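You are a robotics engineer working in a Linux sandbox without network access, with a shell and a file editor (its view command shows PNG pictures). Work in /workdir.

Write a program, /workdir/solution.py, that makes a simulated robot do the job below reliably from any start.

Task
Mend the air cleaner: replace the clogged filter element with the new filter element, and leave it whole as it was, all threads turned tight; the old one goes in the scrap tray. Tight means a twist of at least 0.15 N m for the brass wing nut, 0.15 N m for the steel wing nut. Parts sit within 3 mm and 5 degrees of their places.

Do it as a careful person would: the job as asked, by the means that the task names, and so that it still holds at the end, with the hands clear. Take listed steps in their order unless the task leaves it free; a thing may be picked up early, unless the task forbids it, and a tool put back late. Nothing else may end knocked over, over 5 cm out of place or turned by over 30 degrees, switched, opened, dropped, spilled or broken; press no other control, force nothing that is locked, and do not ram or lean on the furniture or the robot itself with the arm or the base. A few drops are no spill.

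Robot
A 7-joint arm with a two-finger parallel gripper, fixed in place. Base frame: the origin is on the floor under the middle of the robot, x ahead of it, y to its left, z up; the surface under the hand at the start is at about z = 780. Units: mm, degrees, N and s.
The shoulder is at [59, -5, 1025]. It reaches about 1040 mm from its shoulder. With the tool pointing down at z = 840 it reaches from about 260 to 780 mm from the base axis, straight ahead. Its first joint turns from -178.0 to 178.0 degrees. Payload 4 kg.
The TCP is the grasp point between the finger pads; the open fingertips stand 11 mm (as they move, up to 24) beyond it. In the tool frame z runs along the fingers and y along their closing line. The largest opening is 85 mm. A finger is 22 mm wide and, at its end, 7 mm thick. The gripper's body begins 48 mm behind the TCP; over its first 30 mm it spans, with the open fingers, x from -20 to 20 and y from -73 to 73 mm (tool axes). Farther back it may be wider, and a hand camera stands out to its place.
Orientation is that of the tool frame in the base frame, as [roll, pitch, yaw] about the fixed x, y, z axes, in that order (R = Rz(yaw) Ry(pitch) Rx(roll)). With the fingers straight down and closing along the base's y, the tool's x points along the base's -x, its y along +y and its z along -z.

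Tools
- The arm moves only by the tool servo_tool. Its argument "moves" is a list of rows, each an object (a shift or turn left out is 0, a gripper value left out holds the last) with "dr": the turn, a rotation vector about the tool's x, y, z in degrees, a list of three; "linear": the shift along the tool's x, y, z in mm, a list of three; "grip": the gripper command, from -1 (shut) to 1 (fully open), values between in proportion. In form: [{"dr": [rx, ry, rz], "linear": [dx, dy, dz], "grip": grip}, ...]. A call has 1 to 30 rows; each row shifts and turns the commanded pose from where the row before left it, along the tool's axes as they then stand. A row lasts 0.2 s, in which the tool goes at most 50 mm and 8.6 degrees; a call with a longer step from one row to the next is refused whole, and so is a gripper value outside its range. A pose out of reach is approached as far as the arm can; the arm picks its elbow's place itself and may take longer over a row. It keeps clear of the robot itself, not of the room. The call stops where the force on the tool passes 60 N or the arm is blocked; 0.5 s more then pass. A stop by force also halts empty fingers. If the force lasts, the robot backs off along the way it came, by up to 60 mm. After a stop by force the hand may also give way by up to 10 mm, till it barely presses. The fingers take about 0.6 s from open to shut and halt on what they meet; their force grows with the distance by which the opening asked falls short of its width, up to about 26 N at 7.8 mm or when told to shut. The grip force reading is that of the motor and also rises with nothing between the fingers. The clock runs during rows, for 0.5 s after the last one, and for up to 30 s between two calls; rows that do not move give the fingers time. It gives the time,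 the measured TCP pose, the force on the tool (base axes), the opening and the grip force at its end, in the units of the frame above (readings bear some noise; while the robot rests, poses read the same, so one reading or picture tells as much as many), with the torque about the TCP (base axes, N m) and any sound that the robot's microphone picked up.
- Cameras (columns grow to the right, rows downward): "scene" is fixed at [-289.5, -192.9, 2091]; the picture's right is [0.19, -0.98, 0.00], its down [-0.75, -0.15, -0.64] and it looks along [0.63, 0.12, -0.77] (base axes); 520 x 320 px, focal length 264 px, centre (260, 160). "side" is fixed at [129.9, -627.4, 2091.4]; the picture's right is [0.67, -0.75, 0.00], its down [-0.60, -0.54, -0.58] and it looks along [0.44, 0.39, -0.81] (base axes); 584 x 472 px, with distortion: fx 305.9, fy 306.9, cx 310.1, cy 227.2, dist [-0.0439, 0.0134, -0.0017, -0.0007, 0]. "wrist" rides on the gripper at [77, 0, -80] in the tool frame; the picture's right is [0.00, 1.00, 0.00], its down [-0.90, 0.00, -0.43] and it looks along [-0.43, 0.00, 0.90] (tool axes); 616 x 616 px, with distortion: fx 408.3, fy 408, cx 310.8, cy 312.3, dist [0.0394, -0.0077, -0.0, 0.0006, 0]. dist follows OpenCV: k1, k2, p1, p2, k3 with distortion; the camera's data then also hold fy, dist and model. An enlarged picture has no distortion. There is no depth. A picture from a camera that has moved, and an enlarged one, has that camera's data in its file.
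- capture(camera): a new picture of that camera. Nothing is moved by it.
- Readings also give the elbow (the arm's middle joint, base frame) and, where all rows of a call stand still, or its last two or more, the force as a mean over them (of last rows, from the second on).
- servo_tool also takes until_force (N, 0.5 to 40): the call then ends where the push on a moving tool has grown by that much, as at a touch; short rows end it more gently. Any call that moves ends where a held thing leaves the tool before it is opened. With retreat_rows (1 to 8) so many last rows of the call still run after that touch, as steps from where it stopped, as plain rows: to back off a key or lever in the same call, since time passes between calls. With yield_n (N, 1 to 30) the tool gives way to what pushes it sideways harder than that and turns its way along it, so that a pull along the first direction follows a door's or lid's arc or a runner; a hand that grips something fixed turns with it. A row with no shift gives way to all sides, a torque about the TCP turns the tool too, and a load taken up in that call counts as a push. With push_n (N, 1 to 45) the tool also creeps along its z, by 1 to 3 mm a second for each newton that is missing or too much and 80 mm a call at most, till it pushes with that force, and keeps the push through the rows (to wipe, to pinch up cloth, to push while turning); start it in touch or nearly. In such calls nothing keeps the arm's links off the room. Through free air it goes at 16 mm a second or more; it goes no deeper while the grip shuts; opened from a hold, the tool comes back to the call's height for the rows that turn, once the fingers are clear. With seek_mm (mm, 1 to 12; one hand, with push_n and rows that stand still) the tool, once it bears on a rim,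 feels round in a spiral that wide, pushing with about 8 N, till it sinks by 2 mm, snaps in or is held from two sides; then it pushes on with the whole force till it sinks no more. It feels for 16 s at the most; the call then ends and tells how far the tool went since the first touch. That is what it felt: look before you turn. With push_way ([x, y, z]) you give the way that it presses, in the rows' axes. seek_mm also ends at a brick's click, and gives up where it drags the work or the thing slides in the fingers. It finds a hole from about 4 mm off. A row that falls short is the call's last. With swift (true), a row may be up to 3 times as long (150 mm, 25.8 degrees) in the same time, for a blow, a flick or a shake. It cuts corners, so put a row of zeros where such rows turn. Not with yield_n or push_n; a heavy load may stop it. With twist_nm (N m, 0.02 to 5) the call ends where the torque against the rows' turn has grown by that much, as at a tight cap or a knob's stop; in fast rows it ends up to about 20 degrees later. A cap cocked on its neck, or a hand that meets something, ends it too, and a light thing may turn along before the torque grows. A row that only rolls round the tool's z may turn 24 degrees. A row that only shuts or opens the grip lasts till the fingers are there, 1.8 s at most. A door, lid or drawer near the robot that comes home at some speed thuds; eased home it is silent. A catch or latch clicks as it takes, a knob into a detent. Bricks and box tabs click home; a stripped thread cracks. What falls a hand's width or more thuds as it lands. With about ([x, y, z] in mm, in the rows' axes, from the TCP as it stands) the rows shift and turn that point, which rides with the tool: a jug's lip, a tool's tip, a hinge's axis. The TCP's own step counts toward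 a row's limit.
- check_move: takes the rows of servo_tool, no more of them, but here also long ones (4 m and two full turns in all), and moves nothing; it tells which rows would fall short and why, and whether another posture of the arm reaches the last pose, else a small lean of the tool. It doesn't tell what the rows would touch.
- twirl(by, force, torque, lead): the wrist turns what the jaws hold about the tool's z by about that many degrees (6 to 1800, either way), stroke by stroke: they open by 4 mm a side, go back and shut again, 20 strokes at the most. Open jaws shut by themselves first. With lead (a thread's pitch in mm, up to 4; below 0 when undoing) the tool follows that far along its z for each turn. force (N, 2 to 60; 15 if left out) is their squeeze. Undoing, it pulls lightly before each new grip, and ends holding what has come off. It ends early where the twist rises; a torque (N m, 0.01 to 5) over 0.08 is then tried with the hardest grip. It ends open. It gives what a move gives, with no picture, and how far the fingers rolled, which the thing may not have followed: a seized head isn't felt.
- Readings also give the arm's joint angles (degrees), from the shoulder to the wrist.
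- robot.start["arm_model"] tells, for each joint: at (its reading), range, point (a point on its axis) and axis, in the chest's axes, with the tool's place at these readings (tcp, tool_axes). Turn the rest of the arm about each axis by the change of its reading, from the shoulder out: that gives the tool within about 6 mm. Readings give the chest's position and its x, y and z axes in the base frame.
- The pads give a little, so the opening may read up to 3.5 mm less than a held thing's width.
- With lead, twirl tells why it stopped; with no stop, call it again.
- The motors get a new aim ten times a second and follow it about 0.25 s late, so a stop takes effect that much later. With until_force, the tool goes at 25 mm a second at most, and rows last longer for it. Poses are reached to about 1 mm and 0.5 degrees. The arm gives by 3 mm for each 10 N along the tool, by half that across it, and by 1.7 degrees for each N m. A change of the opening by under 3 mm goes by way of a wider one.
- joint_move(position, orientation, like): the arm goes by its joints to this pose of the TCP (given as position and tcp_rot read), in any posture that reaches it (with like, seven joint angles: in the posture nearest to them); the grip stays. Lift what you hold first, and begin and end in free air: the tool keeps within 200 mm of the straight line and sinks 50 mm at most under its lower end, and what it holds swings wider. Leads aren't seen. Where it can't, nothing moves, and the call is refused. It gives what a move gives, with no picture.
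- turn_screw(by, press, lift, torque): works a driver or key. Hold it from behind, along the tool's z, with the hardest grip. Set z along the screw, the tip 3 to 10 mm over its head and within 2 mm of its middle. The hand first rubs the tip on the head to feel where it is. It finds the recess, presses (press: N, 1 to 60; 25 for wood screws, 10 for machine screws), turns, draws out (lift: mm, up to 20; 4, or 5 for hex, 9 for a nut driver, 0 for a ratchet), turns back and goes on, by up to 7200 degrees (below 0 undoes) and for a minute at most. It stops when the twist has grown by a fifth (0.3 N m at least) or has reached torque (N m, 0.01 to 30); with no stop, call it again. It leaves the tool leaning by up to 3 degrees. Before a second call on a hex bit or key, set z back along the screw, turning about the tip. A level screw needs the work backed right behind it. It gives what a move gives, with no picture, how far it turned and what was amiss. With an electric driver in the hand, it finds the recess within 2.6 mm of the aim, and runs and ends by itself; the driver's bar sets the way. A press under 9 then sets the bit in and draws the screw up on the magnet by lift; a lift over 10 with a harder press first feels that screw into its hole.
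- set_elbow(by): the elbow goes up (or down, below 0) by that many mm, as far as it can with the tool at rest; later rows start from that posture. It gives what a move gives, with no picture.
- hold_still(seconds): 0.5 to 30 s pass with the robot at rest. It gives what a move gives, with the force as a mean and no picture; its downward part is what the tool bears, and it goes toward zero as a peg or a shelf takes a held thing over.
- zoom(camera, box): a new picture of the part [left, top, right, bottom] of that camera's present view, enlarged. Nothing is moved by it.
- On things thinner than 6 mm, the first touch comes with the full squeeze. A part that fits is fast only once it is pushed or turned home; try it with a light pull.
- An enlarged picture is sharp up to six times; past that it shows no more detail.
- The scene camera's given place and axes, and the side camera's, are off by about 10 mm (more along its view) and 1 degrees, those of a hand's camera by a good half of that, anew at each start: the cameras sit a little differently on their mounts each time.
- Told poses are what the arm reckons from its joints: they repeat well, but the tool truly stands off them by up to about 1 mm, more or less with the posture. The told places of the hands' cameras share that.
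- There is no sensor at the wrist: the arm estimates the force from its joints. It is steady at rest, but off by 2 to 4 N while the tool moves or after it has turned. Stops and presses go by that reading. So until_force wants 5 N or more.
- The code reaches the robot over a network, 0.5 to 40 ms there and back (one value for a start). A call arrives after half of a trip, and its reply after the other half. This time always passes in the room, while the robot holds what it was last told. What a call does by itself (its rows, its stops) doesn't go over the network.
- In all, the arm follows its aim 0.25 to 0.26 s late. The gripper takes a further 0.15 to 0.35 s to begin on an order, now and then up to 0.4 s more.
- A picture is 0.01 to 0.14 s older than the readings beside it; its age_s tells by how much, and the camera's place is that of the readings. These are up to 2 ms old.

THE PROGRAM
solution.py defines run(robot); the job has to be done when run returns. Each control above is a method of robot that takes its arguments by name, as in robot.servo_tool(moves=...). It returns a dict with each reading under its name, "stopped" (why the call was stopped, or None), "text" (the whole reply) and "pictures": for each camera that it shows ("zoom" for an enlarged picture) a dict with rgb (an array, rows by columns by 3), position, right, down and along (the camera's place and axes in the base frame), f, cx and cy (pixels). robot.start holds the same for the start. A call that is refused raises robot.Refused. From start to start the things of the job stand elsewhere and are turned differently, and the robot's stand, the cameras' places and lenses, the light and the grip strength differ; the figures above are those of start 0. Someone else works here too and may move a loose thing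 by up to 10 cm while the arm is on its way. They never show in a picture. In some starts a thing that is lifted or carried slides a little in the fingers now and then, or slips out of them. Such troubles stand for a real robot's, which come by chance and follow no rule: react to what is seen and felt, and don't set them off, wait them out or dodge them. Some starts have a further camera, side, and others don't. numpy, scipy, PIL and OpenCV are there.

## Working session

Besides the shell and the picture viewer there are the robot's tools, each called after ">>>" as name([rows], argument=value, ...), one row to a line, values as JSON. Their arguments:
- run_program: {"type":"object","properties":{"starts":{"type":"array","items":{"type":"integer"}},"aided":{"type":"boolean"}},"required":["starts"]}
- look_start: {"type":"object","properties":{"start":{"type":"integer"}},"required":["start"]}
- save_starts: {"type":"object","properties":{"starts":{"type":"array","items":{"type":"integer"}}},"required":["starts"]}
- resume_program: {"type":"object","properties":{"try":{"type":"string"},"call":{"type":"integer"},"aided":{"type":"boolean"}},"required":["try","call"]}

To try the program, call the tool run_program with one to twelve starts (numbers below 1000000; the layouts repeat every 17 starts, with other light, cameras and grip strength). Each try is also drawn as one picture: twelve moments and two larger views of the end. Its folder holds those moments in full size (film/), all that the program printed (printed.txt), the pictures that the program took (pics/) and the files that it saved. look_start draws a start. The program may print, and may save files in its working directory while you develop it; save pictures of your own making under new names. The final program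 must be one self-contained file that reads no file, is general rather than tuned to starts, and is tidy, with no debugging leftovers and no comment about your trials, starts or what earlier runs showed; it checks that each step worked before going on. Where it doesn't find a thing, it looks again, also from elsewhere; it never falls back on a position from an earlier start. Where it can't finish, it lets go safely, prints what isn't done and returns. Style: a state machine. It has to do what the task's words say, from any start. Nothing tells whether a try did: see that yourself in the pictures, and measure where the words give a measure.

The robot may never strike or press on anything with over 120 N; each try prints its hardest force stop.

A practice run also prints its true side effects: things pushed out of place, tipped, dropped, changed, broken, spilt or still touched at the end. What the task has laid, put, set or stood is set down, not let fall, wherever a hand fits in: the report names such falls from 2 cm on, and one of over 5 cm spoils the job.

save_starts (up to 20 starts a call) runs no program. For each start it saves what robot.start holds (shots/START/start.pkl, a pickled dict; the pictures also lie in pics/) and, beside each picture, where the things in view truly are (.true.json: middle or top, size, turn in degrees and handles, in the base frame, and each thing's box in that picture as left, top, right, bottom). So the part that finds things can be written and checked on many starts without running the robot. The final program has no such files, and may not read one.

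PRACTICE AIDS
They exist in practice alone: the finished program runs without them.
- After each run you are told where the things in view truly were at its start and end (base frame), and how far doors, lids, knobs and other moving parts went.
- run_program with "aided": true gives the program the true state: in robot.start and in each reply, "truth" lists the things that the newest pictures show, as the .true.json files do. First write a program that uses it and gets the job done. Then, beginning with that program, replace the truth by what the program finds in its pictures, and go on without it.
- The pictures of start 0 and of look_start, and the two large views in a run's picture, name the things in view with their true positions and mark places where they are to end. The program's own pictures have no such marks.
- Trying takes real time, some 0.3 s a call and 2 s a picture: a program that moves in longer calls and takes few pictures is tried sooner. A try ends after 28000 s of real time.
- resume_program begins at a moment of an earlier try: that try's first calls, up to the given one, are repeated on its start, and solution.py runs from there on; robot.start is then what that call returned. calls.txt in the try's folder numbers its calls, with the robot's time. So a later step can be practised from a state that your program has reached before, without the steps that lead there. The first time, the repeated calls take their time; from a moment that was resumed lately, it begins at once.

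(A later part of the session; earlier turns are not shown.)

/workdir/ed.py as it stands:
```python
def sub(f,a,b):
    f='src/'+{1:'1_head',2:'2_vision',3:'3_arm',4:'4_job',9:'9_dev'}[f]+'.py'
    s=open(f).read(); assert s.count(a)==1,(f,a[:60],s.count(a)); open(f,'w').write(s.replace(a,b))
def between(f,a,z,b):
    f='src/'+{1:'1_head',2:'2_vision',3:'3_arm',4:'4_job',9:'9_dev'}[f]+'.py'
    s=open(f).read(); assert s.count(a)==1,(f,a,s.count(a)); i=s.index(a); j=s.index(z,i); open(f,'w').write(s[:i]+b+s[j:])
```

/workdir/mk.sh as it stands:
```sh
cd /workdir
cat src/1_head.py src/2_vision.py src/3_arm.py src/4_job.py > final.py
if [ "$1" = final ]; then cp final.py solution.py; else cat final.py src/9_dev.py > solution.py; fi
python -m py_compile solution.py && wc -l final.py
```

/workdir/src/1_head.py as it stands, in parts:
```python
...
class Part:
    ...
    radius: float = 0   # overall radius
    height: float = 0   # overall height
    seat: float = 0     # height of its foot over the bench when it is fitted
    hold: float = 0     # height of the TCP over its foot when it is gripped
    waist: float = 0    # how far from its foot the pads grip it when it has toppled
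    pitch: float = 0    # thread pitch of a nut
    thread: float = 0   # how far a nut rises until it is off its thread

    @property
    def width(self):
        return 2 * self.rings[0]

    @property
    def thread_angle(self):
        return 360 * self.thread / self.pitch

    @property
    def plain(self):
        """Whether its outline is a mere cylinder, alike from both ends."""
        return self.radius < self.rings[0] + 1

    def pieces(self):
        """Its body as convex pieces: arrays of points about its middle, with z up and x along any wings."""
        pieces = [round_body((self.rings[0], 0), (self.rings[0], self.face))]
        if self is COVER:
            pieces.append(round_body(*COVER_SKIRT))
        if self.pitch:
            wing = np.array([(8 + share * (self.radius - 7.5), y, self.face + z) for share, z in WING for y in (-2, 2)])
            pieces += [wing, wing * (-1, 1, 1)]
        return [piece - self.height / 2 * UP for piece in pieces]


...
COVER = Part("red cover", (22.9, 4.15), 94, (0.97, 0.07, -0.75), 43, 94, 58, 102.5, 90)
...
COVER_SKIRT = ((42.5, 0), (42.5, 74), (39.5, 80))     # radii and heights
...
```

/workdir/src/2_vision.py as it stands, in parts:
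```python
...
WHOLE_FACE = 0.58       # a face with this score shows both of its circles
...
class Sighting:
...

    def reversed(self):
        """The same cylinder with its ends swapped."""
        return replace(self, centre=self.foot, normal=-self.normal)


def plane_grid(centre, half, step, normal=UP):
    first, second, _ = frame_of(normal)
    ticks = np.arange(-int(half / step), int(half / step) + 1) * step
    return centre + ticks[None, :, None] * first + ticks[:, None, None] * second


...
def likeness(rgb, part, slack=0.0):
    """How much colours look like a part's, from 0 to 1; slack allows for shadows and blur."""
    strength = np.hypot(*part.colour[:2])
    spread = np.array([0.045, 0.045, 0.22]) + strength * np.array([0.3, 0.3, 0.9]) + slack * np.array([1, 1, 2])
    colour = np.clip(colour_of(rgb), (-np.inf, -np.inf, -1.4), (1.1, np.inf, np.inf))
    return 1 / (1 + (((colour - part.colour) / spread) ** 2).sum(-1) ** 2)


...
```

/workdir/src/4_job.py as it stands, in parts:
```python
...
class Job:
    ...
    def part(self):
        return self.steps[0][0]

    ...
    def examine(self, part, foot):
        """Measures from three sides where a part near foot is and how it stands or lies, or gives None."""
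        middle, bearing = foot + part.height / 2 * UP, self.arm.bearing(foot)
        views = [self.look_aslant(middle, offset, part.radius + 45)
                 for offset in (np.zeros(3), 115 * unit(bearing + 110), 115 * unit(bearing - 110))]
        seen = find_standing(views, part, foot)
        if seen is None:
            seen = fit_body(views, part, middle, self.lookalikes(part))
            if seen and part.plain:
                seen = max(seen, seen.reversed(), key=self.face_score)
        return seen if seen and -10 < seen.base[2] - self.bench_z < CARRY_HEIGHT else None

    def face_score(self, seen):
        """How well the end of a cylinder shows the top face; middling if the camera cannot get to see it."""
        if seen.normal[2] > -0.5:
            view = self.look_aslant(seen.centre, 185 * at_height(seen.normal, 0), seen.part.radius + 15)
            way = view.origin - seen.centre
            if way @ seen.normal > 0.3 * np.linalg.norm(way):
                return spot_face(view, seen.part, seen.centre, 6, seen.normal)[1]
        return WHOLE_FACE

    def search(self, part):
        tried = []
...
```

```bash
cd /workdir && sed -n 451,880p src/4_job.py
```

```text
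        self.place[part], self.foot[part] = place, foot
        self.arm.set_gap(open_gap(part))
        self.arm.go(self.arm.aim.shifted(-45 * self.arm.aim.axes[:, 2]), step=15)
        seen = self.sight(part, foot, 12)
        if seen is None or apart(seen.foot, foot) > (3.5 if place is Place.STUD else 15):
            raise Setback("it does not stand where it was put")
        self.foot[part] = seen.foot

    def lower_round(self, pose, slack):
        """Lowers the open fingers to a pose; they may meet something within slack of it."""
        if not self.arm.move(pose, step=5, until_force=10) and self.arm.position[2] > pose.position[2] + slack:
            raise Setback("the fingers do not get down round it")

    def close_in(self, part, foot, heading, lean):
        """Hovers over a part, looks at it closely, lowers the open fingers round it and grips it."""
        arm = self.arm
        hover = pad_pose(part, foot, heading, lean).raised(42)
        self.travel(hover, gap=min(part.width + 24, 85))
        if arm.position[2] > hover.position[2] + 3:
            arm.go(hover, step=5, until_force=12)
        seen = self.sight(part, foot, 10)
        if seen is None:
            raise Setback("it is not where it was")
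        if part.pitch:
            heading += wrap(seen.wings - heading, 180)
        pose = pad_pose(part, seen.foot, heading, lean)
        arm.go(pose.raised(27), gap=open_gap(part))
        self.lower_round(pose, 4)
        arm.settle(pose.at(arm.aim.position[2]))
        self.shut_on(part)
        self.note_grip(seen)

    def grip_on_stud(self, part):
        heading = self.arm.bearing(self.stud)
        if part.pitch:
            self.travel(self.overhead_pose(self.stud))
            seen = self.sight(part, self.stud_foot(part), 10)
            if seen is None:
                raise Setback("it is not seen on the stud")
            self.stud = at_height(seen.centre, self.bench_z)
            heading += wrap(seen.wings - heading + 45, 180) - 45
        self.close_in(part, self.stud_foot(part), heading, self.stud_leans(part)[0])

    def lift(self):
        """Draws the held part gently up from what it stands on, and clear of the stud if it is on it."""
        arm, part, foot = self.arm, self.held.part, self.held_face().foot
        self.place[part] = Place.HAND
        self.tight.discard(part)
        self.fallen.discard(part)
        clear = self.stud + (STUD.face + 6) * UP if apart(foot, self.stud) < part.radius else foot + 25 * UP
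        for _ in range(4):
            if apart(foot, self.stud) < 4 and self.held_face().tilt < UPRIGHT:
                arm.settle(self.holding_pose(at_height(self.stud, self.held_face().foot[2]), arm.aim.heading))
            caught = self.feel_to(clear, force=14, step=5)
            if not self.carrying():
                raise Setback("it has left the hand")
            if not caught:
                return
            arm.move(arm.aim.raised(-2))
        raise Setback("it does not come up")

    # ---- the nuts

    def turn_nut(self, part, angle, press=0.0, **options):
        """Turns the gripped nut anticlockwise by angle, following its thread; tells whether it got there."""
        arm = self.arm
        start, undone = arm.aim.heading, self.undone[part]
        self.undone[part] += angle
        goal = self.holding_pose(self.stud_foot(part) - press * UP, start + angle)
        whole = arm.move(goal, pivot=self.held.centre, **options)
        done = angle if whole else angle / 2 + wrap(arm.aim.heading - start - angle / 2)
        self.undone[part] = undone + done
        return whole

    def regrip(self, part, heading):
        """Opens, turns the hand round the nut and grips it again."""
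        self.arm.go(pad_pose(part, self.stud_foot(part), heading), gap=STROKE_GAP)
        self.shut_on(part)
        self.held = self.in_hand(Sighting(part, self.stud_foot(part) + part.face * UP, UP, 1.0))

    def comes_free(self):
        """Pulls lightly at the gripped nut and tells whether it follows."""
        arm = self.arm
        before = arm.position[2]
        arm.move(arm.aim.at(before + 4), step=2)
        return arm.position[2] - before > 1.0

    def unscrew(self, part):
        """Turns a gripped nut anticlockwise by half turns until it comes off its thread."""
        arm, bearing = self.arm, self.arm.bearing(self.stud)
        if self.undone[part] > 0.75 * part.thread_angle and self.comes_free():
            return
        for _ in range(int(part.thread_angle / 180) + 12):
            whole = self.turn_nut(part, (bearing + 90 - arm.aim.heading) % 360, twist_nm=0.8)
            if (not whole or self.undone[part] > 0.75 * part.thread_angle) and self.comes_free():
                self.note_grip(self.held_face())
                return
            if not self.gripping(part):
                raise Setback("the fingers have lost it")
            self.regrip(part, arm.aim.heading - (180 if wrap(arm.aim.heading - bearing) > 45 else 0))
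        raise Setback("it does not come off its thread")

    def is_tight(self):
        """Tells whether the nut bears enough twist, measured against the same creep with open fingers."""
        arm = self.arm
        start = arm.aim
        held = arm.twist()
        arm.move(start, gap=STROKE_GAP)
        return held - arm.twist() > ENOUGH_TWIST

    # ---- states

    def find_cleaner(self):
        """Finds the red cover in the first pictures, or else by looking round, and then its nut."""
        arm = self.arm
        arm.mount = np.zeros(6)
        z = self.bench_z + COVER.seat + 0.6 * COVER.height
        pictures = self.robot.start["pictures"]
        leads = [place for name in ("wrist", "side", "scene") if name in pictures
                 for place in find_patches(View(pictures[name]), COVER, z) if 250 < apart(place, arm.shoulder) < 850]
        leads += [arm.shoulder + 550 * unit(bearing) for bearing in (0, -35, -70, -105, 35, 70, 105)]
        if arm.position[2] < self.bench_z + 300:
            arm.go(arm.within_reach(arm.aim.at(self.bench_z + 300)), gap=85)
        for lead in leads:
            arm.swing_to(self.survey_pose(lead))
            view = arm.look()
            for place in find_patches(view, COVER, z)[:2]:
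                if apart(place, arm.shoulder) > 850:
                    continue
                if apart(place, view.origin) > 60:
                    arm.go(self.survey_pose(place))
                    view = arm.look()
                arm.white = bare_bench(View(view.picture))[0] / BENCH_GREY
                seen = self.sight(STEEL_NUT, at_height(place, self.bench_z + STEEL_NUT.seat), 40, range(-24, 25, 8))
                if seen:
                    self.stud = at_height(seen.centre, self.bench_z)
                    return State.CALIBRATE
        raise Stuck("the air cleaner was not found")

    def calibrate(self):
        """Finds how the hand's camera really sits, from views of the steel nut and a touch on the cover."""
        arm, nut = self.arm, STEEL_NUT
        bearing = arm.bearing(self.stud)
        centre = self.seat(nut) + nut.face * UP
        observations = []

        def observe(turn, back, aside, height):
            heading = bearing + turn
            position = centre + height * UP - back * unit(heading) + aside * unit(heading + 90)
            arm.go(arm.within_reach(Pose(position, heading)))
            view = arm.look(centre, 38)
            seen = find_part(view, nut, centre - nut.face * UP, 22, range(-18, 19, 6))
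            if seen:
                edges = ring_edges(view, seen.centre, UP, nut.rings[0], 1.2)
                observations.append((view.picture, view.project(edges)))
            return seen

        views = ((0, 77, 0, 130), (0, 77, 60, 70), (0, 77, -60, 70), (80, 10, 0, 70), (-80, 10, 0, 70))
        sightings = [observe(*view) for view in views]
        if len(observations) < 4 or sightings[0] is None:
            raise Setback("it was seen too seldom")
        arm.mount, centre, misfit = fit_mount(observations, centre, keep_depth=True)
        if misfit > 0.6:
            raise Setback("the views of it disagree")
        above = Pose(centre + 45 * UP, bearing + wrap(sightings[0].wings - bearing + 45, 180) - 45)
        arm.go(above, gap=26)
        if not arm.feel(centre[2] - 10, force=7, step=2):
            raise Setback("the cover under it was not felt")
        self.bench_z = arm.position[2] - TIP_LENGTH - nut.seat
        centre = at_height(centre, self.bench_z + nut.seat + nut.face)
        arm.go(above.at(centre[2] + 42), gap=60)
        arm.mount, centre, _ = fit_mount(observations, centre, keep_depth=False)
        for view in ((-90, 0, 0, 42), (0, 0, 0, 42), (90, 0, 0, 42), (0, 77, 0, 42)):
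            observe(*view)
        arm.mount, centre, misfit = fit_mount(observations, centre, keep_depth=False)
        if misfit > 0.4:
            raise Setback("the views of it disagree")
        self.stud = at_height(centre, self.bench_z)
        return State.MAP_BENCH

    def map_bench(self):
        """Finds the tray, the new element and the bare parts of the bench."""
        bench, trays, elements = BenchMap(self.stud, unit(self.arm.bearing(self.stud))), [], []
        self.arm.set_gap(85)
        for count, view in enumerate(self.surveys(self.stud), 1):
            bench.add(view)
            below = at_height(view.origin, self.bench_z)
            trays.append(spot_tray(view, below, 300, self.stud))
            elements.append(find_part(view, NEW_ELEMENT, below, 380))
            tray, score = max(trays, key=lambda found: found[1])
            element = max(filter(None, elements), key=lambda seen: seen.support, default=None)
            if count >= 5 and score > TRAY_SCORE and element:
                self.tray, self.foot[NEW_ELEMENT], self.place[NEW_ELEMENT] = tray, element.foot, Place.BENCH
                bench.finish(self.known_things())
                self.bench = bench
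                return State.NEXT_STEP
        raise Stuck("the scrap tray was not found" if element else "the new filter element was not found")

    def next_step(self):
        """Drops the steps that are done and picks the state for the next one."""
        while self.steps and self.place[self.part] is self.goal and (
                self.goal is not Place.STUD or not self.part.pitch or self.part in self.tight):
            self.steps.pop(0)
        if not self.steps:
            return State.FINISH if self.inspected else State.INSPECT
        place, to_stud = self.place[self.part], self.goal is Place.STUD
        if place is Place.HAND:
            return State.FIT if to_stud else State.SET_DOWN
        if place is Place.STUD:
            return State.SCREW_DOWN if to_stud else State.TAKE_OFF
        return {Place.UNKNOWN: State.LOCATE, Place.TOPPLED: State.PICK_UP}.get(place, State.FETCH)

    def take_off(self):
        """Grips the topmost part on the stud, unscrews it if it is a nut, and lifts it off."""
        part = self.part
        self.grip_on_stud(part)
        if part.pitch:
            self.unscrew(part)
        self.lift()
        return State.NEXT_STEP

    def set_down(self):
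        """Sets the held part down in the tray or on a bare place of the bench."""
        arm, part = self.arm, self.part
        if self.goal is Place.TRAY:
            self.locate_tray()
            foot = self.tray + TRAY_FLOOR * UP
            pose = self.best_grip(part, foot, [self.resting_lean()])[2]
            if pose is None:
                raise Stuck("the scrap tray is out of reach")
            heading = pose.heading
        else:
            foot, heading = self.free_place(part)
        self.travel(self.resting_pose(foot, heading))
        arm.go(self.resting_pose(foot + 60 * UP, heading), step=5, until_force=12)
        if self.held_face().tilt < 45:
            self.check_held()
        touched = (not arm.move(self.resting_pose(foot + 12 * UP, heading), step=5, until_force=10)
                   or not arm.move(self.resting_pose(foot - 12 * UP, heading), step=2, until_force=6))
        if not self.carrying():
            raise Setback("it has left the hand")
        if not touched or self.held_face().base[2] > foot[2] + 20:
            raise Setback("it did not come to rest where it should")
        self.let_go(self.goal, foot)
        return State.NEXT_STEP

    def fetch(self):
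        """Picks up a part that stands apart from the cleaner."""
        part = self.part
        self.travel(self.overhead_pose(self.foot[part]))
        seen = self.sight(part, self.foot[part], 30)
        if seen is None:
            raise Setback("it is not where it was")
        self.foot[part] = seen.foot
        pose = self.best_grip(part, seen.foot, self.stud_leans(part), seen.wings if part.pitch else None)[2]
        if pose is None:
            raise Stuck(f"the {part.name} is out of reach")
        self.close_in(part, seen.foot, pose.heading, pose.lean)
        self.lift()
        return State.NEXT_STEP

    def fit(self):
        """Lowers the held part over the stud on to its seat, or a nut on to its thread."""
        arm, part = self.arm, self.part
        self.locate_stud()
        heading = arm.bearing(self.stud) + (90 if part.pitch else 0)
        self.travel(self.holding_pose(self.stud, heading))
        if not self.check_held():
            raise Setback("it sits badly in the fingers")
        pose = self.holding_pose(self.stud + (STUD.face + 4) * UP, heading)
        arm.go(pose, step=5, until_force=10)
        arm.settle(pose)
        rest = self.seat(part) + part.thread * UP
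        for seeks_left in (2, 1, 0):
            met = self.feel_to(rest - 8 * UP, force=9)
            high = self.held_face().foot[2] - rest[2]
            if not self.carrying():
                raise Setback("it has left the hand")
            if high < 2.5 or not seeks_left:
                break
            arm.seek()
        if not met or high > 4:
            raise Setback(f"it stops {high:.1f} mm over its seat")
        if part.pitch:
            self.place[part], self.undone[part] = Place.STUD, part.thread_angle
            return State.START_THREAD
        self.let_go(Place.STUD, rest)
        return State.NEXT_STEP

    def start_thread(self):
        """Presses the gripped nut on to its thread and turns it until it has caught."""
        arm, part, bearing = self.arm, self.part, self.arm.bearing(self.stud)
        for _ in range(6):
            self.undone[part] = part.thread_angle
            self.turn_nut(part, 0, press=3)
            self.turn_nut(part, -((arm.aim.heading - bearing + 90) % 360), press=3, twist_nm=0.8)
            caught = not self.comes_free()
            self.turn_nut(part, 0)
            if caught:
                return State.SCREW_DOWN
            self.regrip(part, arm.aim.heading + (180 if wrap(arm.aim.heading - bearing) < -45 else 0))
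        raise Setback("it does not catch its thread")

    def screw_down(self):
        """Runs the nut down its thread by half turns, and near its seat in small steps, until it is tight."""
        arm, part, bearing = self.arm, self.part, self.arm.bearing(self.stud)
        if not self.held:
            self.grip_on_stud(part)
            if self.comes_free():
                return State.START_THREAD
            self.turn_nut(part, 0)
        twists = [arm.moment[2]]
        while self.undone[part] > -part.thread_angle:
            left = wrap(arm.aim.heading - bearing) + 90
            if left < 3:
                self.regrip(part, arm.aim.heading + 180)
                continue
            whole = self.turn_nut(part, -left if self.undone[part] > 540 else -min(left, 12), twist_nm=0.45)
            twists.append(arm.moment[2])
            if not whole or twists[-1] > np.median(twists) + ENOUGH_TWIST:
                if self.is_tight():
                    break
                self.shut_on(part)
        else:
            raise Setback("it does not get tight")
        if self.undone[part] > 900:
            self.steps.insert(0, (part, Place.BENCH))
            raise Setback("it is tight well above its seat")
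        self.undone[part] = 0.0
        self.tight.add(part)
        self.let_go(Place.STUD, self.seat(part))
        return State.NEXT_STEP

    def take_stock(self):
        """Gets the hand clear after a setback. A part that it does not hold is looked for anew."""
        arm, part = self.arm, self.part
        if self.carrying() and self.withdraw() and self.carrying():
            if self.goal is Place.STUD and self.setbacks[part] % 2 == 0:
                self.steps.insert(0, (part, Place.BENCH))
            return State.NEXT_STEP
        if self.place[part] is Place.HAND:
            self.foot[part] = at_height(arm.position, self.bench_z)
            self.fallen.add(part)
        elif self.place[part] is Place.STUD:
            self.foot[part] = self.stud_foot(part)
        self.place[part], self.held = Place.UNKNOWN, None
        arm.set_gap(max(arm.gap, open_gap(part)))
        if not self.withdraw():
            raise Setback("the hand is held back")
        return State.NEXT_STEP

    def locate(self):
        """Finds a part that has fallen or has been moved, and tells what it stands on."""
        part = self.part
        self.arm.set_gap(85)
        seen = self.search(part)
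        if self.goal is Place.TRAY:
            self.locate_tray()
        if self.place_of(seen) is Place.ASTRAY:
            with suppress(Stuck):
                self.locate_stud()
        place = self.place[part] = self.place_of(seen)
        floors = {Place.BENCH: self.bench_z, Place.TRAY: self.bench_z + TRAY_FLOOR}
        self.foot[part] = at_height(seen.base, floors.get(place, seen.base[2]))
        if place is Place.TOPPLED:
            self.toppled = seen
        elif place is Place.STUD and part.pitch:
            self.undone[part] = max(seen.foot[2] - self.seat(part)[2], 0) / part.pitch * 360
        return State.NEXT_STEP

    def pick_up(self):
        """Grips and lifts a toppled part, which is then to be stood up on the bench."""
        arm, seen = self.arm, self.toppled
        pose, width = self.toppled_grip(seen)
        self.failed_grips.append(pose)
        # The fingers come down clear of the cover's shoulder, and then close up to it.
        clear = 9 * seen.normal if seen.part is COVER and width == COVER.width else np.zeros(3)
        self.travel(pose.shifted(clear), gap=max(width + 16, 30))
        self.lower_round(pose.shifted(clear), 9)
        if clear.any():
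            arm.move(arm.aim.shifted(-clear), step=3, until_force=8)
        arm.set_gap(0)
        if arm.gap < max(width - 7, width / 2):
            raise Setback(f"the fingers shut to {arm.gap:.0f} mm")
        self.note_grip(seen)
        self.steps.insert(0, (self.part, Place.BENCH))
        self.lift()
        self.failed_grips.clear()
        return State.NEXT_STEP

    def inspect(self):
        """Has the two things that show the finished work looked at once more."""
        self.inspected = True
        self.steps = [(OLD_ELEMENT, Place.TRAY), (STEEL_NUT, Place.STUD)]
        self.place[OLD_ELEMENT] = self.place[STEEL_NUT] = Place.UNKNOWN
        return State.NEXT_STEP

    def finish(self):
        with suppress(Setback, self.robot.Refused):
            self.travel(self.survey_pose(self.stud))
        print("Done: the new element is in, both nuts are tight and the old element is in the scrap tray.")
        return State.DONE

    def give_up(self):
        """Sets down what is held, takes the hand clear and tells what is left undone."""
        arm = self.arm
        for part, goal in self.steps:
            print(f"Not done: the {part.name} to the {goal.name.lower()}.")
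        with suppress(Setback, Stuck, self.robot.Refused):
            if self.carrying() and self.withdraw():
                self.steps.insert(0, (self.part, Place.BENCH))
                self.set_down()
        with suppress(self.robot.Refused):
            if self.carrying():
                arm.feel(self.bench_z)
            self.held = None
            arm.set_gap(max(arm.gap, open_gap(self.part)))
            self.withdraw()
        return State.DONE


def run(robot):
    Job(robot).run()
```

```bash
cd /workdir && cat src/9_dev.py x_drop.py res.sh lg.sh sm.sh ed.py; cat t17.py; cat t11.py; cat t15.py; cat off.py
```

```text
# ---- DEV ONLY
import traceback, time as _time
_LOG = open('log.txt', 'w')
def L(*a):
    print(*a, file=_LOG, flush=True)
np.set_printoptions(precision=2, suppress=True, linewidth=200)
_KEYS = ('steel', 'cover', 'brass', 'plate', 'sleeve', 'clogged', 'new f', 'housing', 'tray')
_CALL = None
class Spy:
    def __init__(s, robot):
        s._r = robot; s.start = robot.start; s.Refused = robot.Refused; s.n = 0; s.pics = 0; s.T = {}
    def __getattr__(s, name):
        def call(**k):
            s.n += 1
            r = (_CALL(s, name, k) if _CALL else None) or getattr(s._r, name)(**k)
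            if name in ('zoom', 'capture'):
                s.pics += 1
                L(f'#{s.n} {name} pic{s.pics}', k.get('box', ''))
            else:
                m = k.get('moves', [])
                d = ''
                if m:
                    d = 'n%d lin%s dr%s' % (len(m), np.sum([x.get('linear', [0, 0, 0]) for x in m], 0).round(1).tolist(), np.sum([x.get('dr', [0, 0, 0]) for x in m], 0).round(1).tolist())
                    g = [round((x['grip'] + 1) * 42.5) for x in m if 'grip' in x]
                    d += f' g{g}' if g else ''
                o = {a: b for a, b in k.items() if a != 'moves'}
                extra = [l for l in r['text'].split('\n') if not l.startswith(('time', 'position', 'tcp_rot', 'wrist_force', 'moment', 'finger_', 'joint', 'elbow', 'chest', 'mean force'))]
                L(f"#{s.n} {name[:5]} t{r['time']:.0f} {d} {o or ''} p{r['position']} r{r['tcp_rot']} F{r['wrist_force']} Mz{r['moment'][2]} gap{r['finger_gap']} J3,7 {r['joint angles'][2]:.0f},{r['joint angles'][6]:.0f}", ('STOP[%s]' % r['stopped']) if r['stopped'] else '', ' | '.join(l for l in extra if not l.startswith('stopped')))
            for t in r.get('truth', []) or []:
                if any(q in t['name'] for q in _KEYS) and 'centre' in t:
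                    v = (t['centre'][:2], t['foot_top_z'][0], t['yaw'], t['tilt'])
                    if s.T.get(t['name']) != v:
                        s.T[t['name']] = v; L('      TRUE', t['name'], *v)
            return r
        return call
def _wrap(owner, name, fmt):
    f = owner[name] if isinstance(owner, dict) else getattr(owner, name)
    def g(*a, **k):
        r = f(*a, **k)
        L('   ', name, fmt(r, *a, **k))
        return r
    if isinstance(owner, dict): owner[name] = g
    else: setattr(owner, name, g)
_S = lambda s: s and f'{s.part.name} foot{s.foot} tilt{s.tilt:.1f} sup{s.support:.2f} w{s.wings:.0f}'
_sc = [0.]
_sf = spot_face
def spot_face(*a, **k):
    r = _sf(*a, **k); _sc.append(r[1])
    if a[3] == 1.5: L('    score', round(r[1], 2))
    return r
_fp = find_part
_FINDS = open('finds.pkl', 'wb')
def find_part(v, p, *a, **k):
    import pickle
    del _sc[1:]
    r = _fp(v, p, *a, **k)
    L('    find_part', _S(r) or p.name + ' NONE', f'sc{max(_sc):.2f}')
    pickle.dump((_SPY[0].pics, p.name, a, k, r and (r.centre, r.support), max(_sc)), _FINDS); _FINDS.flush()
    return r
_SPY = []
_VIEWS = open('views.pkl', 'wb')
_lk = Arm.look
def _look(self, *a, **k):
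    import pickle
    v = _lk(self, *a, **k)
    pickle.dump((_SPY[0].pics, {k: x for k, x in v.picture.items() if k != 'rgb'}, self.mount, self.white, self.position, self.axes), _VIEWS); _VIEWS.flush()
    return v
Arm.look = _look
_wrap(globals(), 'fit_mount', lambda r, *a, **k: r)
_wrap(globals(), 'spot_tray', lambda r, *a, **k: r)
_H = lambda r, j, *a: f'{r} {j.held.centre} sup{j.held.support:.2f} lean{j.upright_lean():.1f} loose{j.first_look.centre}{j.first_look.normal}'
_wrap(Job, 'note_grip', _H); _wrap(Job, 'check_held', _H)
_wrap(Job, 'parking_place', lambda r, *a: r)
_wrap(Job, 'examine', lambda r, j, p, f: f'{f} -> {_S(r)}')
_wrap(Job, 'face_score', lambda r, *a: round(r, 2))
_wrap(Job, 'toppled_grip', lambda r, *a: r)
_wrap(Job, 'place_of', lambda r, *a: r)
_wrap(globals(), 'fit_body', lambda r, *a: r and f'{_S(r)} mid{r.middle} toward{heading_of(r.normal):.0f} base{r.base[2]:.1f}')
_wrap(globals(), 'find_standing', lambda r, *a: _S(r))
_ff = fit_face
def fit_face(*a, **k):
    r = _ff(*a, **k)
    if k.get('loose'): L('    loose', _S(r))
    return r
_wrap(Job, 'is_tight', lambda r, j: f'{r} undone{j.undone[j.part]:.0f}')
_wrap(Job, 'comes_free', lambda r, j: f'{r} undone{j.undone[j.part]:.0f}')
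_wrap(Job, 'feel_to', lambda r, j, *a, **k: f'{r} foot{j.held_face().foot}')
_wrap(BenchMap, 'still_bare', lambda r, *a: r)
_wrap(Arm, 'twist', lambda r, *a: round(r, 2))
import pickle as _pk, zlib as _z, base64 as _b64
def _enc(o):
    if isinstance(o, Part): return ('@P', o.name)
    if isinstance(o, Enum): return ('@E', type(o).__name__, o.name)
    if isinstance(o, Counter): return ('@C', [(_enc(k), v) for k, v in o.items()])
    if isinstance(o, dict): return ('@D', [(_enc(k), _enc(v)) for k, v in o.items()])
    if isinstance(o, (list, tuple, set)): return ('@L', type(o).__name__, [_enc(x) for x in o])
    if type(o).__name__ in ('Job', 'Arm', 'BenchMap', 'Pose', 'Sighting'):
        return ('@O', type(o).__name__, {k: _enc(np.zeros(v.shape[:2] + (3,), np.uint8) if 0 else v) for k, v in o.__dict__.items() if k != 'robot'})
    if isinstance(o, np.ndarray) and o.dtype == np.uint8 and o.ndim == 3: return ('@Z', o.shape)
    return o
def _dec(o):
    if not (isinstance(o, tuple) and o and isinstance(o[0], str) and o[0][:1] == '@'): return o
    k = o[0]
    if k == '@P': return [v for v in globals().values() if isinstance(v, Part) and v.name == o[1]][0]
    if k == '@E': return globals()[o[1]][o[2]]
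    if k == '@C': return Counter({_dec(a): b for a, b in o[1]})
    if k == '@D': return {_dec(a): _dec(b) for a, b in o[1]}
    if k == '@L': return {'list': list, 'tuple': tuple, 'set': set}[o[1]](_dec(x) for x in o[2])
    if k == '@Z': return np.zeros(o[1], np.uint8)
    x = object.__new__(globals()[o[1]]); x.__dict__.update({a: _dec(b) for a, b in o[2].items()}); return x
_RESUME = None
_HOOK = None
for _st in State:
    if hasattr(Job, _st.name.lower()):
        def _mk(f, n):
            def g(self):
                if n != 'NEXT_STEP':
                    L('==', n, _time.strftime('%H:%M:%S'), self.steps[0][0].name if self.steps else '', 'call', self.robot.n, 'bench', round(self.bench_z, 1), 'stud', self.stud)
                    if self.bench: open(f'st_{self.robot.n}_{n}.z', 'wb').write(_z.compress(_pk.dumps((n, _enc(self)))))
                try:
                    r = _HOOK(self, n) if _HOOK else None
                    return r or f(self)
                except Exception as e:
                    L('!!', type(e).__name__, e); raise
            return g
        setattr(Job, _st.name.lower(), _mk(getattr(Job, _st.name.lower()), _st.name))
_print = print
_seen_nd = []
def print(*a, **k):
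    if str(a[0]).startswith('Not done'):
        _seen_nd.append(1)
        if len(_seen_nd) > 1: return
    _print(*a, **k)
def run(robot):
    spy = Spy(robot); _SPY.append(spy)
    try:
        if _RESUME:
            n, e = _pk.loads(_z.decompress(_b64.b64decode(_RESUME))); job = _dec(e); job.robot = job.arm.robot = spy; spy.n = _RESUME_CALL
            real = Job.find_cleaner
            def first(self):
                Job.find_cleaner = real; return State[n]
            Job.find_cleaner = first
        else: job = Job(spy)
        job.run()
    except Exception:
        L(traceback.format_exc()); print(traceback.format_exc()[-900:])
    print('calls', spy.n, 'pics', spy.pics, 'cpu', round(_time.process_time()))

_rng = np.random.default_rng()
_armed = [None]
_drops = Counter()
_P = 0.6
def _HOOK(job, n):
    if n in ('SET_DOWN', 'FIT'):
        _armed[0] = job if _rng.random() < _P and _drops[job.part] < 1 and not job.setbacks[job.part] else None
    else:
        _armed[0] = None
    if n == 'GIVE_UP':
        name = job.part.name
        t = [v for k, v in job.robot.T.items() if name in k]
        if t: print('LIES', name, t[0])
def _CALL(s, name, k):
    m = k.get('moves', [])
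    if _armed[0] and name == 'servo_tool' and len(k) == 1 and len(m) >= 4 and _rng.random() < 0.6:
        _drops[_armed[0].part] += 1; _armed[0] = None
        i = int(_rng.integers(0, len(m) - 2)); m = [dict(x) for x in m[:i + 3]]; m[i]['grip'] = 1.0
        s._r.servo_tool(moves=m)
        r = dict(s._r.servo_tool(moves=[{'grip': -1.0}])); r['stopped'] = 'FORCED DROP; x'
        return r
# usage: res.sh run call STATE [extra.py]
cd /workdir; sh mk.sh
python - "$1" "$2" "$3" <<'P'
import sys,base64
r,c,s=sys.argv[1:4]
open('solution.py','a').write(f"\n_RESUME={base64.b64encode(open(f'runs/{r}/st_{c}_{s}.z','rb').read())!r}\n_RESUME_CALL={c}\n")
P
[ -n "$4" ] && cat "$4" >> solution.py; python -m py_compile solution.py
# usage: lg.sh run from to
sed -n "$2,$3p" runs/$1/log.txt | sed 's/servo //; s/dr\[-\?0.0, -\?0.0, -\?0.0\]//; s/lin\[0, 0, 0\] dr\[0, 0, 0\]//; s/, /,/g; s/STOP\[stopped in row/STOP[/; s/; the commanded pose.*//; s/the force on the tool changed by as much as was asked/force/; s/  */ /g; s/.until_force.: /uf/; s/J3,7 //' | cut -c1-${4:-200}
# usage: sm.sh run [grep-extra]  -> recovery summary
grep -nE "^== (LOCATE|PICK_UP)|^!!|examine|fit_body|face_score|toppled_grip|place_of|$2^XXXX" runs/$1/log.txt | grep -v "fit_body None" | sed 's/  */ /g; s/ bench .*//; s/\[ /[/g; s/Pose(position=array//; s/np.float64//g; s/\([0-9]\.[0-9]\)[0-9]\{3,\}/\1/g' | cut -c1-170
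def sub(f,a,b):
    f='src/'+{1:'1_head',2:'2_vision',3:'3_arm',4:'4_job',9:'9_dev'}[f]+'.py'
    s=open(f).read(); assert s.count(a)==1,(f,a[:60],s.count(a)); open(f,'w').write(s.replace(a,b))
def between(f,a,z,b):
    f='src/'+{1:'1_head',2:'2_vision',3:'3_arm',4:'4_job',9:'9_dev'}[f]+'.py'
    s=open(f).read(); assert s.count(a)==1,(f,a,s.count(a)); i=s.index(a); j=s.index(z,i); open(f,'w').write(s[:i]+b+s[j:])
from t15 import *
ims=[]
def go(run,ns,p,near):
    V=views(run); w=V[ns[0]][3] if run[:3]!='023' else white(run,V); vs=[view(run,n,V,w) for n in ns]
    r=fit_body(vs,p,np.array(near,float),[])
    print(p.name,r and (r.middle,round(r.tilt),round(heading_of(r.normal)),round(r.base[2],1),round(r.support,2)))
    ims.extend([likeness(cv2.GaussianBlur(vs[0].rgb,(0,0),1),p)[...,None].repeat(3,2)*255]+[overlay(v,r) for v in vs])
go('024_start2',(28,29,30),STEEL_NUT,(420,-200,790)); ims[-4:]=[i[200:500,150:450] for i in ims[-4:]]
go('024_start2',(166,167,168),STEEL_NUT,(420,-210,790)); ims[-4:]=[i[200:550,200:550] for i in ims[-4:]]
go('023_start9',(43,45,47),COVER,(523,-82,827))
show(ims,4,250)
from off import *
import os,sys
PARTS={p.name:p for p in (STEEL_NUT,COVER,BRASS_NUT,PLATE,SLEEVE,OLD_ELEMENT,NEW_ELEMENT)}
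class U(pickle.Unpickler):
    def find_class(s,m,n):
        try: return super().find_class(m,n)
        except Exception: return globals()[n]
def stream(f):
    f=open(f,'rb')
    while True:
        try: yield U(f).load()
        except EOFError: return
def views(run):
    return {v[0]:v for v in stream(f'runs/{run}/views.pkl')}
def view(run,n,V=None,white=None):
    V=V or views(run); _,meta,mount,w,_,_=V[n]
    return View(dict(meta,rgb=pic(run,n)['rgb']),mount,w if white is None else white)
if __name__=='__main__':
  out={}
  for run in sorted(os.listdir('runs')):
    if run[:3] not in('023',) or not os.path.exists(f'runs/{run}/finds.pkl'): continue
    V=views(run)
    full=[n for n,v in V.items() if 'dist' in v[1]]
    cols=[bare_bench(view(run,n,V,np.ones(3)))[0] for n in full[:8]]
    b=np.array(cols).mean(1); print(run,'bench',b.round(0),cols[0].round(0))
    for n,name,a,k,r,sc in stream(f'runs/{run}/finds.pkl'):
        if r and r[1]>0.6 and name in PARTS:
            p=PARTS[name]; v=view(run,n,V,cols[0]/120)
            g=np.array([[r[0]+np.mean(p.rings)*unit(t) for t in range(0,360,20)]])
            c=np.median(v.sample(g)[0][0],0); out.setdefault(name,[]).append([*tint_of(c),np.log((c[1]+4)/124)])
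  for k,v in out.items():
    v=np.array(v); print(k,len(v)); print(np.percentile(v,[0,5,50,95,100],axis=0).T)
from t12 import *
import re,time,final
final.BODY_CONTRAST=-1
def overlay(v,seen):
    im=np.clip(v.rgb,0,255).astype(np.uint8).copy()
    if seen:
        m=silhouette(v,seen.pieces(),len(im)).astype(np.uint8)
        cv2.drawContours(im,cv2.findContours(m,cv2.RETR_LIST,cv2.CHAIN_APPROX_NONE)[0],-1,(0,255,255),2)
        a,b=v.project(np.array([seen.middle,seen.centre+10*seen.normal])).astype(int); cv2.arrowedLine(im,tuple(a),tuple(b),(255,0,255),3)
    return im
if __name__=='__main__':
  ims=[]
  for s in (0,1,2,3,4,5,6,7,9,10,11):
    run=f'023_start{s}'; V=views(run); w=white(run,V); N=max(V)
    l=re.search(r'LIES (.*) (\(.*\))',open(f'runs/{run}/printed.txt').read()); p=PARTS[l[1]]; t=eval(l[2])
    vs=[view(run,n,V,w) for n in (N-5,N-3,N-1)]
    t0=time.time(); r=fit_body(vs,p,np.array([*t[0],780+p.radius]),[])
    print(s,p.name,t,r and (r.middle,round(r.tilt),round(heading_of(r.normal)),round(r.base[2],1),round(r.support,2)),round(time.time()-t0,1))
    ims+=[overlay(vs[0],r),likeness(cv2.GaussianBlur(vs[0].rgb,(0,0),1),p)[...,None].repeat(3,2)*255,overlay(vs[1],r),overlay(vs[2],r)]
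  show(ims,8,190)
import json,glob,pickle,numpy as np
from PIL import Image
from mont import mont
from final import *
np.set_printoptions(precision=2,suppress=True,linewidth=190)
def load(run,idx):
    f=[x for x in glob.glob(f'runs/{run}/pics/{idx:03d}_*.png') if 'scene' not in x and 'side' not in x][0]
    d=json.load(open(f[:-4]+'.json')); d={k:(np.array(v) if isinstance(v,list) else v) for k,v in d.items()}
    d['rgb']=np.array(Image.open(f).convert('RGB')); return d
def toolpose(run,pic,start):
    d=pickle.load(open(f'shots/{start}/start.pkl','rb')); w=d['pictures']['wrist']
    R0=Rotation.from_euler('xyz',d['tcp_rot'],degrees=True).as_matrix()
    A=lambda p: np.array([p['right'],p['down'],p['along']]).T
    R=A(pic)@A(w).T@R0
    return pic['position']-R@((w['position']-d['position'])@R0),R
def show(ims,cols=5,w=300,labels=None):
    Image.fromarray(mont([np.clip(i,0,255).astype(np.uint8) for i in ims],cols,w,w,labels)).save('v/m.png')
def picfile(run,n):
    fs=sorted((f for f in glob.glob(f'runs/{run}/pics/*.png') if not f.split('/')[-1].startswith('000_')),key=lambda f:int(f.split('/')[-1].split('_')[0]))
    return fs[n-1]
def pic(run,n):
    f=picfile(run,n)
    d=json.load(open(f[:-4]+'.json')); d={k:(np.array(v) if isinstance(v,list) else v) for k,v in d.items()}
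    d['rgb']=np.array(Image.open(f).convert('RGB')); return d
```

```bash
cd /workdir && cat > e1.py <<'E'
from ed import *
sub(2,"(1.1, np.inf, np.inf))","(1.1, np.inf, 0.6))")
between(1,"    @property\n    def plain(self):","    def pieces(self):",'''    @property
    def barrel(self):
        """Length of its widest cylinder, from the foot up."""
        return COVER_SKIRT[1][1] + 3 if self is COVER else self.height

''')
between(2,"    def reversed(self):","\n\ndef plane_grid",'''    def reversed(self):
        """The part in the same place with the ends of its barrel swapped; its outline is much the same."""
        return replace(self, centre=self.foot + (self.part.barrel - self.part.face) * self.normal, normal=-self.normal)
''')
sub(4,"            if seen and part.plain:","            if seen and not part.pitch:")
sub(4,'''        return WHOLE_FACE

    def search''','''        return 0.75 * WHOLE_FACE

    def search''')
E
python e1.py && sh mk.sh && python t17.py; grep -n "^== " runs/024_start1/log.txt | tail -8; grep -c . runs/024_start1/calls.txt; sed -n 100,110p runs/024_start1/calls.txt | cut -c1-200; grep -n "^#10[0-9] " runs/024_start1/log.txt | cut -c1-150; ls runs/024_start1
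```

```text
1647 final.py
steel wing nut (array([ 418.76, -200.16,  790.01]), 90, -148, np.float64(781.1), 0.64)
steel wing nut (array([ 421.81, -211.32,  789.68]), 88, -176, np.float64(780.4), 0.7)
red cover (array([522.05, -79.1 , 851.19]), 4, -15, np.float64(801.3), 0.56)
45:== MAP_BENCH 04:36:02 steel wing nut call 24 bench 779.9 stud [ 459.69 -317.97  779.9 ]
67:== TAKE_OFF 04:36:26 steel wing nut call 35 bench 779.9 stud [ 459.69 -317.97  779.9 ]
142:== SET_DOWN 04:38:29 steel wing nut call 82 bench 779.9 stud [ 459.81 -317.98  779.9 ]
164:== TAKE_OFF 04:38:49 red cover call 93 bench 779.9 stud [ 459.81 -317.98  779.9 ]
178:== SET_DOWN 04:39:00 red cover call 101 bench 779.9 stud [ 459.81 -317.98  779.9 ]
187:== TAKE_STOCK 04:39:02 red cover call 103 bench 779.9 stud [ 459.81 -317.98  779.9 ]
189:== LOCATE 04:39:03 red cover call 104 bench 779.9 stud [ 459.81 -317.98  779.9 ]
299:== GIVE_UP 04:40:46 red cover call 161 bench 779.9 stud [ 459.81 -317.98  779.9 ]
163
100 216.0 s zoom
101 221.2 s servo_tool
102 222.0 s servo_tool
103 223.1 s servo_tool
104 224.7 s servo_tool
105 226.2 s servo_tool
106 227.4 s servo_tool
107 228.9 s servo_tool
108 228.9 s zoom
109 230.3 s servo_tool
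110 230.3 s zoom
172:#100 zoom pic25 [124, 225, 486, 588]
175:#101 servo t221 n23 lin[0.0, 0.0, -112.4] dr[0.0, 0.0, 0.0] {'until_force': 14} p[460.6, -318.0, 1053.9] r[180.0, -0.2, -38.4] F[1.8, -0.3, -3.5] 
180:#102 servo t222 n1 lin[0.0, 0.0, -11.1] dr[0.0, 0.0, 0.0]  p[460.2, -318.3, 1064.8] r[180.0, -0.2, -38.4] F[1.2, -0.7, -5.0] Mz-0.06 gap45.6 J3,7 
182:#103 servo t225 n8 lin[-17.6, -131.6, 0.1] dr[0.0, 0.0, -15.0]  p[480.9, -272.7, 1064.4] r[180.0, -0.1, -32.7] F[1.1, -1.0, -0.6] Mz0.24 gap0.0 J3
188:#104 servo t226 n1 lin[0, 0, 0] dr[0, 0, 0] g[64]  p[480.9, -272.7, 1064.4] r[180.0, -0.1, -32.7] F[1.3, -0.7, -0.9] Mz0.23 gap64.1 J3,7 -24,-8  
190:#105 servo t227 n1 lin[0, 0, 0] dr[0, 0, 0] g[85]  p[480.9, -272.7, 1064.4] r[180.0, -0.1, -32.7] F[1.0, -0.8, -0.7] Mz0.25 gap85.1 J3,7 -24,-8  
191:#106 servo t229 n4 lin[-47.5, -0.5, 67.1] dr[-0.0, 24.9, 0.2]  p[451.1, -253.4, 990.4] r[179.8, -24.9, -32.7] F[2.2, 1.0, -0.2] Mz-0.03 gap85.1 J3
192:#107 zoom pic26 [176, 187, 438, 450]
195:#108 servo t230 n4 lin[-27.0, -102.6, -12.5] dr[5.6, 0.0, -11.9]  p[472.1, -147.8, 990.3] r[179.9, -24.8, -19.5] F[0.7, -1.0, -0.6] Mz0.24 gap85.1
196:#109 zoom pic27 [344, 164, 608, 427]
calls.txt
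film
film.png
finds.pkl
log.txt
pics
printed.txt
solution.py
st_101_SET_DOWN.z
st_103_TAKE_STOCK.z
st_104_LOCATE.z
st_161_GIVE_UP.z
st_35_TAKE_OFF.z
st_82_SET_DOWN.z
st_93_TAKE_OFF.z
views.pkl
```

```bash
cd /workdir && sh res.sh 024_start1 104 LOCATE
```

```text
1647 final.py
```

>>> resume_program(try="024_start1", call=105, aided=true)

```text
start 1: the program ran to its end; ended at 432 s after 115 calls; force stops 0; side effects: none; picture: runs/025_start1/film.png
truly, at the start (base frame, mm): new filter element middle [367.0, -221.0, 807.0], turned 120.0 degrees; red cover middle [460.0, -318.0, 885.0], turned -135.0 degrees; steel wing nut middle [460.0, -318.0, 942.0], turned -135.0 degrees; air scrap top [318.0, -445.0, 784.0], turned -135.0 degrees; air cleaner housing middle [460.0, -318.0, 861.0], turned -135.0 degrees; pot of mint middle [691.0, 49.0, 871.0], turned -129.0 degrees
truly, at the end (base frame, mm): new filter element middle [367.0, -221.0, 807.0], turned 120.0 degrees; foam sleeve middle [459.0, -320.0, 864.0], turned -135.0 degrees; white retaining plate middle [459.0, -319.0, 897.0], turned -135.0 degrees; red cover middle [567.0, -231.0, 827.0], turned 56.0 degrees; steel wing nut middle [535.0, -165.0, 790.0], turned -126.0 degrees; air scrap top [318.0, -445.0, 784.0], turned -135.0 degrees; air cleaner housing middle [460.0, -318.0, 861.0], turned -135.0 degrees; clay plant pot middle [721.0, -438.0, 850.0], turned -135.0 degrees; pot of mint middle [835.0, -95.0, 870.0], turned -159.0 degrees; pot of mint middle [691.0, 49.0, 871.0], turned -129.0 degrees; scrap tray middle [318.0, -445.0, 795.0], turned -135.0 degrees; clay plant pot middle [559.0, -601.0, 850.0], turned -135.0 degrees; pot of mint middle [976.0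, -228.0, 878.0], turned -155.0 degrees
Setback with the red cover: the hand did not get to its goal.
Setback with the red cover: the hand did not get to its goal.
Setback with the red cover: the hand did not get to its goal.
Setback with the red cover: the hand did not get to its goal.
Setback with the red cover: the hand did not get to its goal.
Setback with the red cover: the hand did not get to its goal.
Setback with the red cover: it does not stand where it was put.
Setback with the red cover: it does not stand where it was put.
Setback with the red cover: it does not stand where it was put.
Not done: the red cover to the bench.
calls 219 pics 32 cpu 23
```

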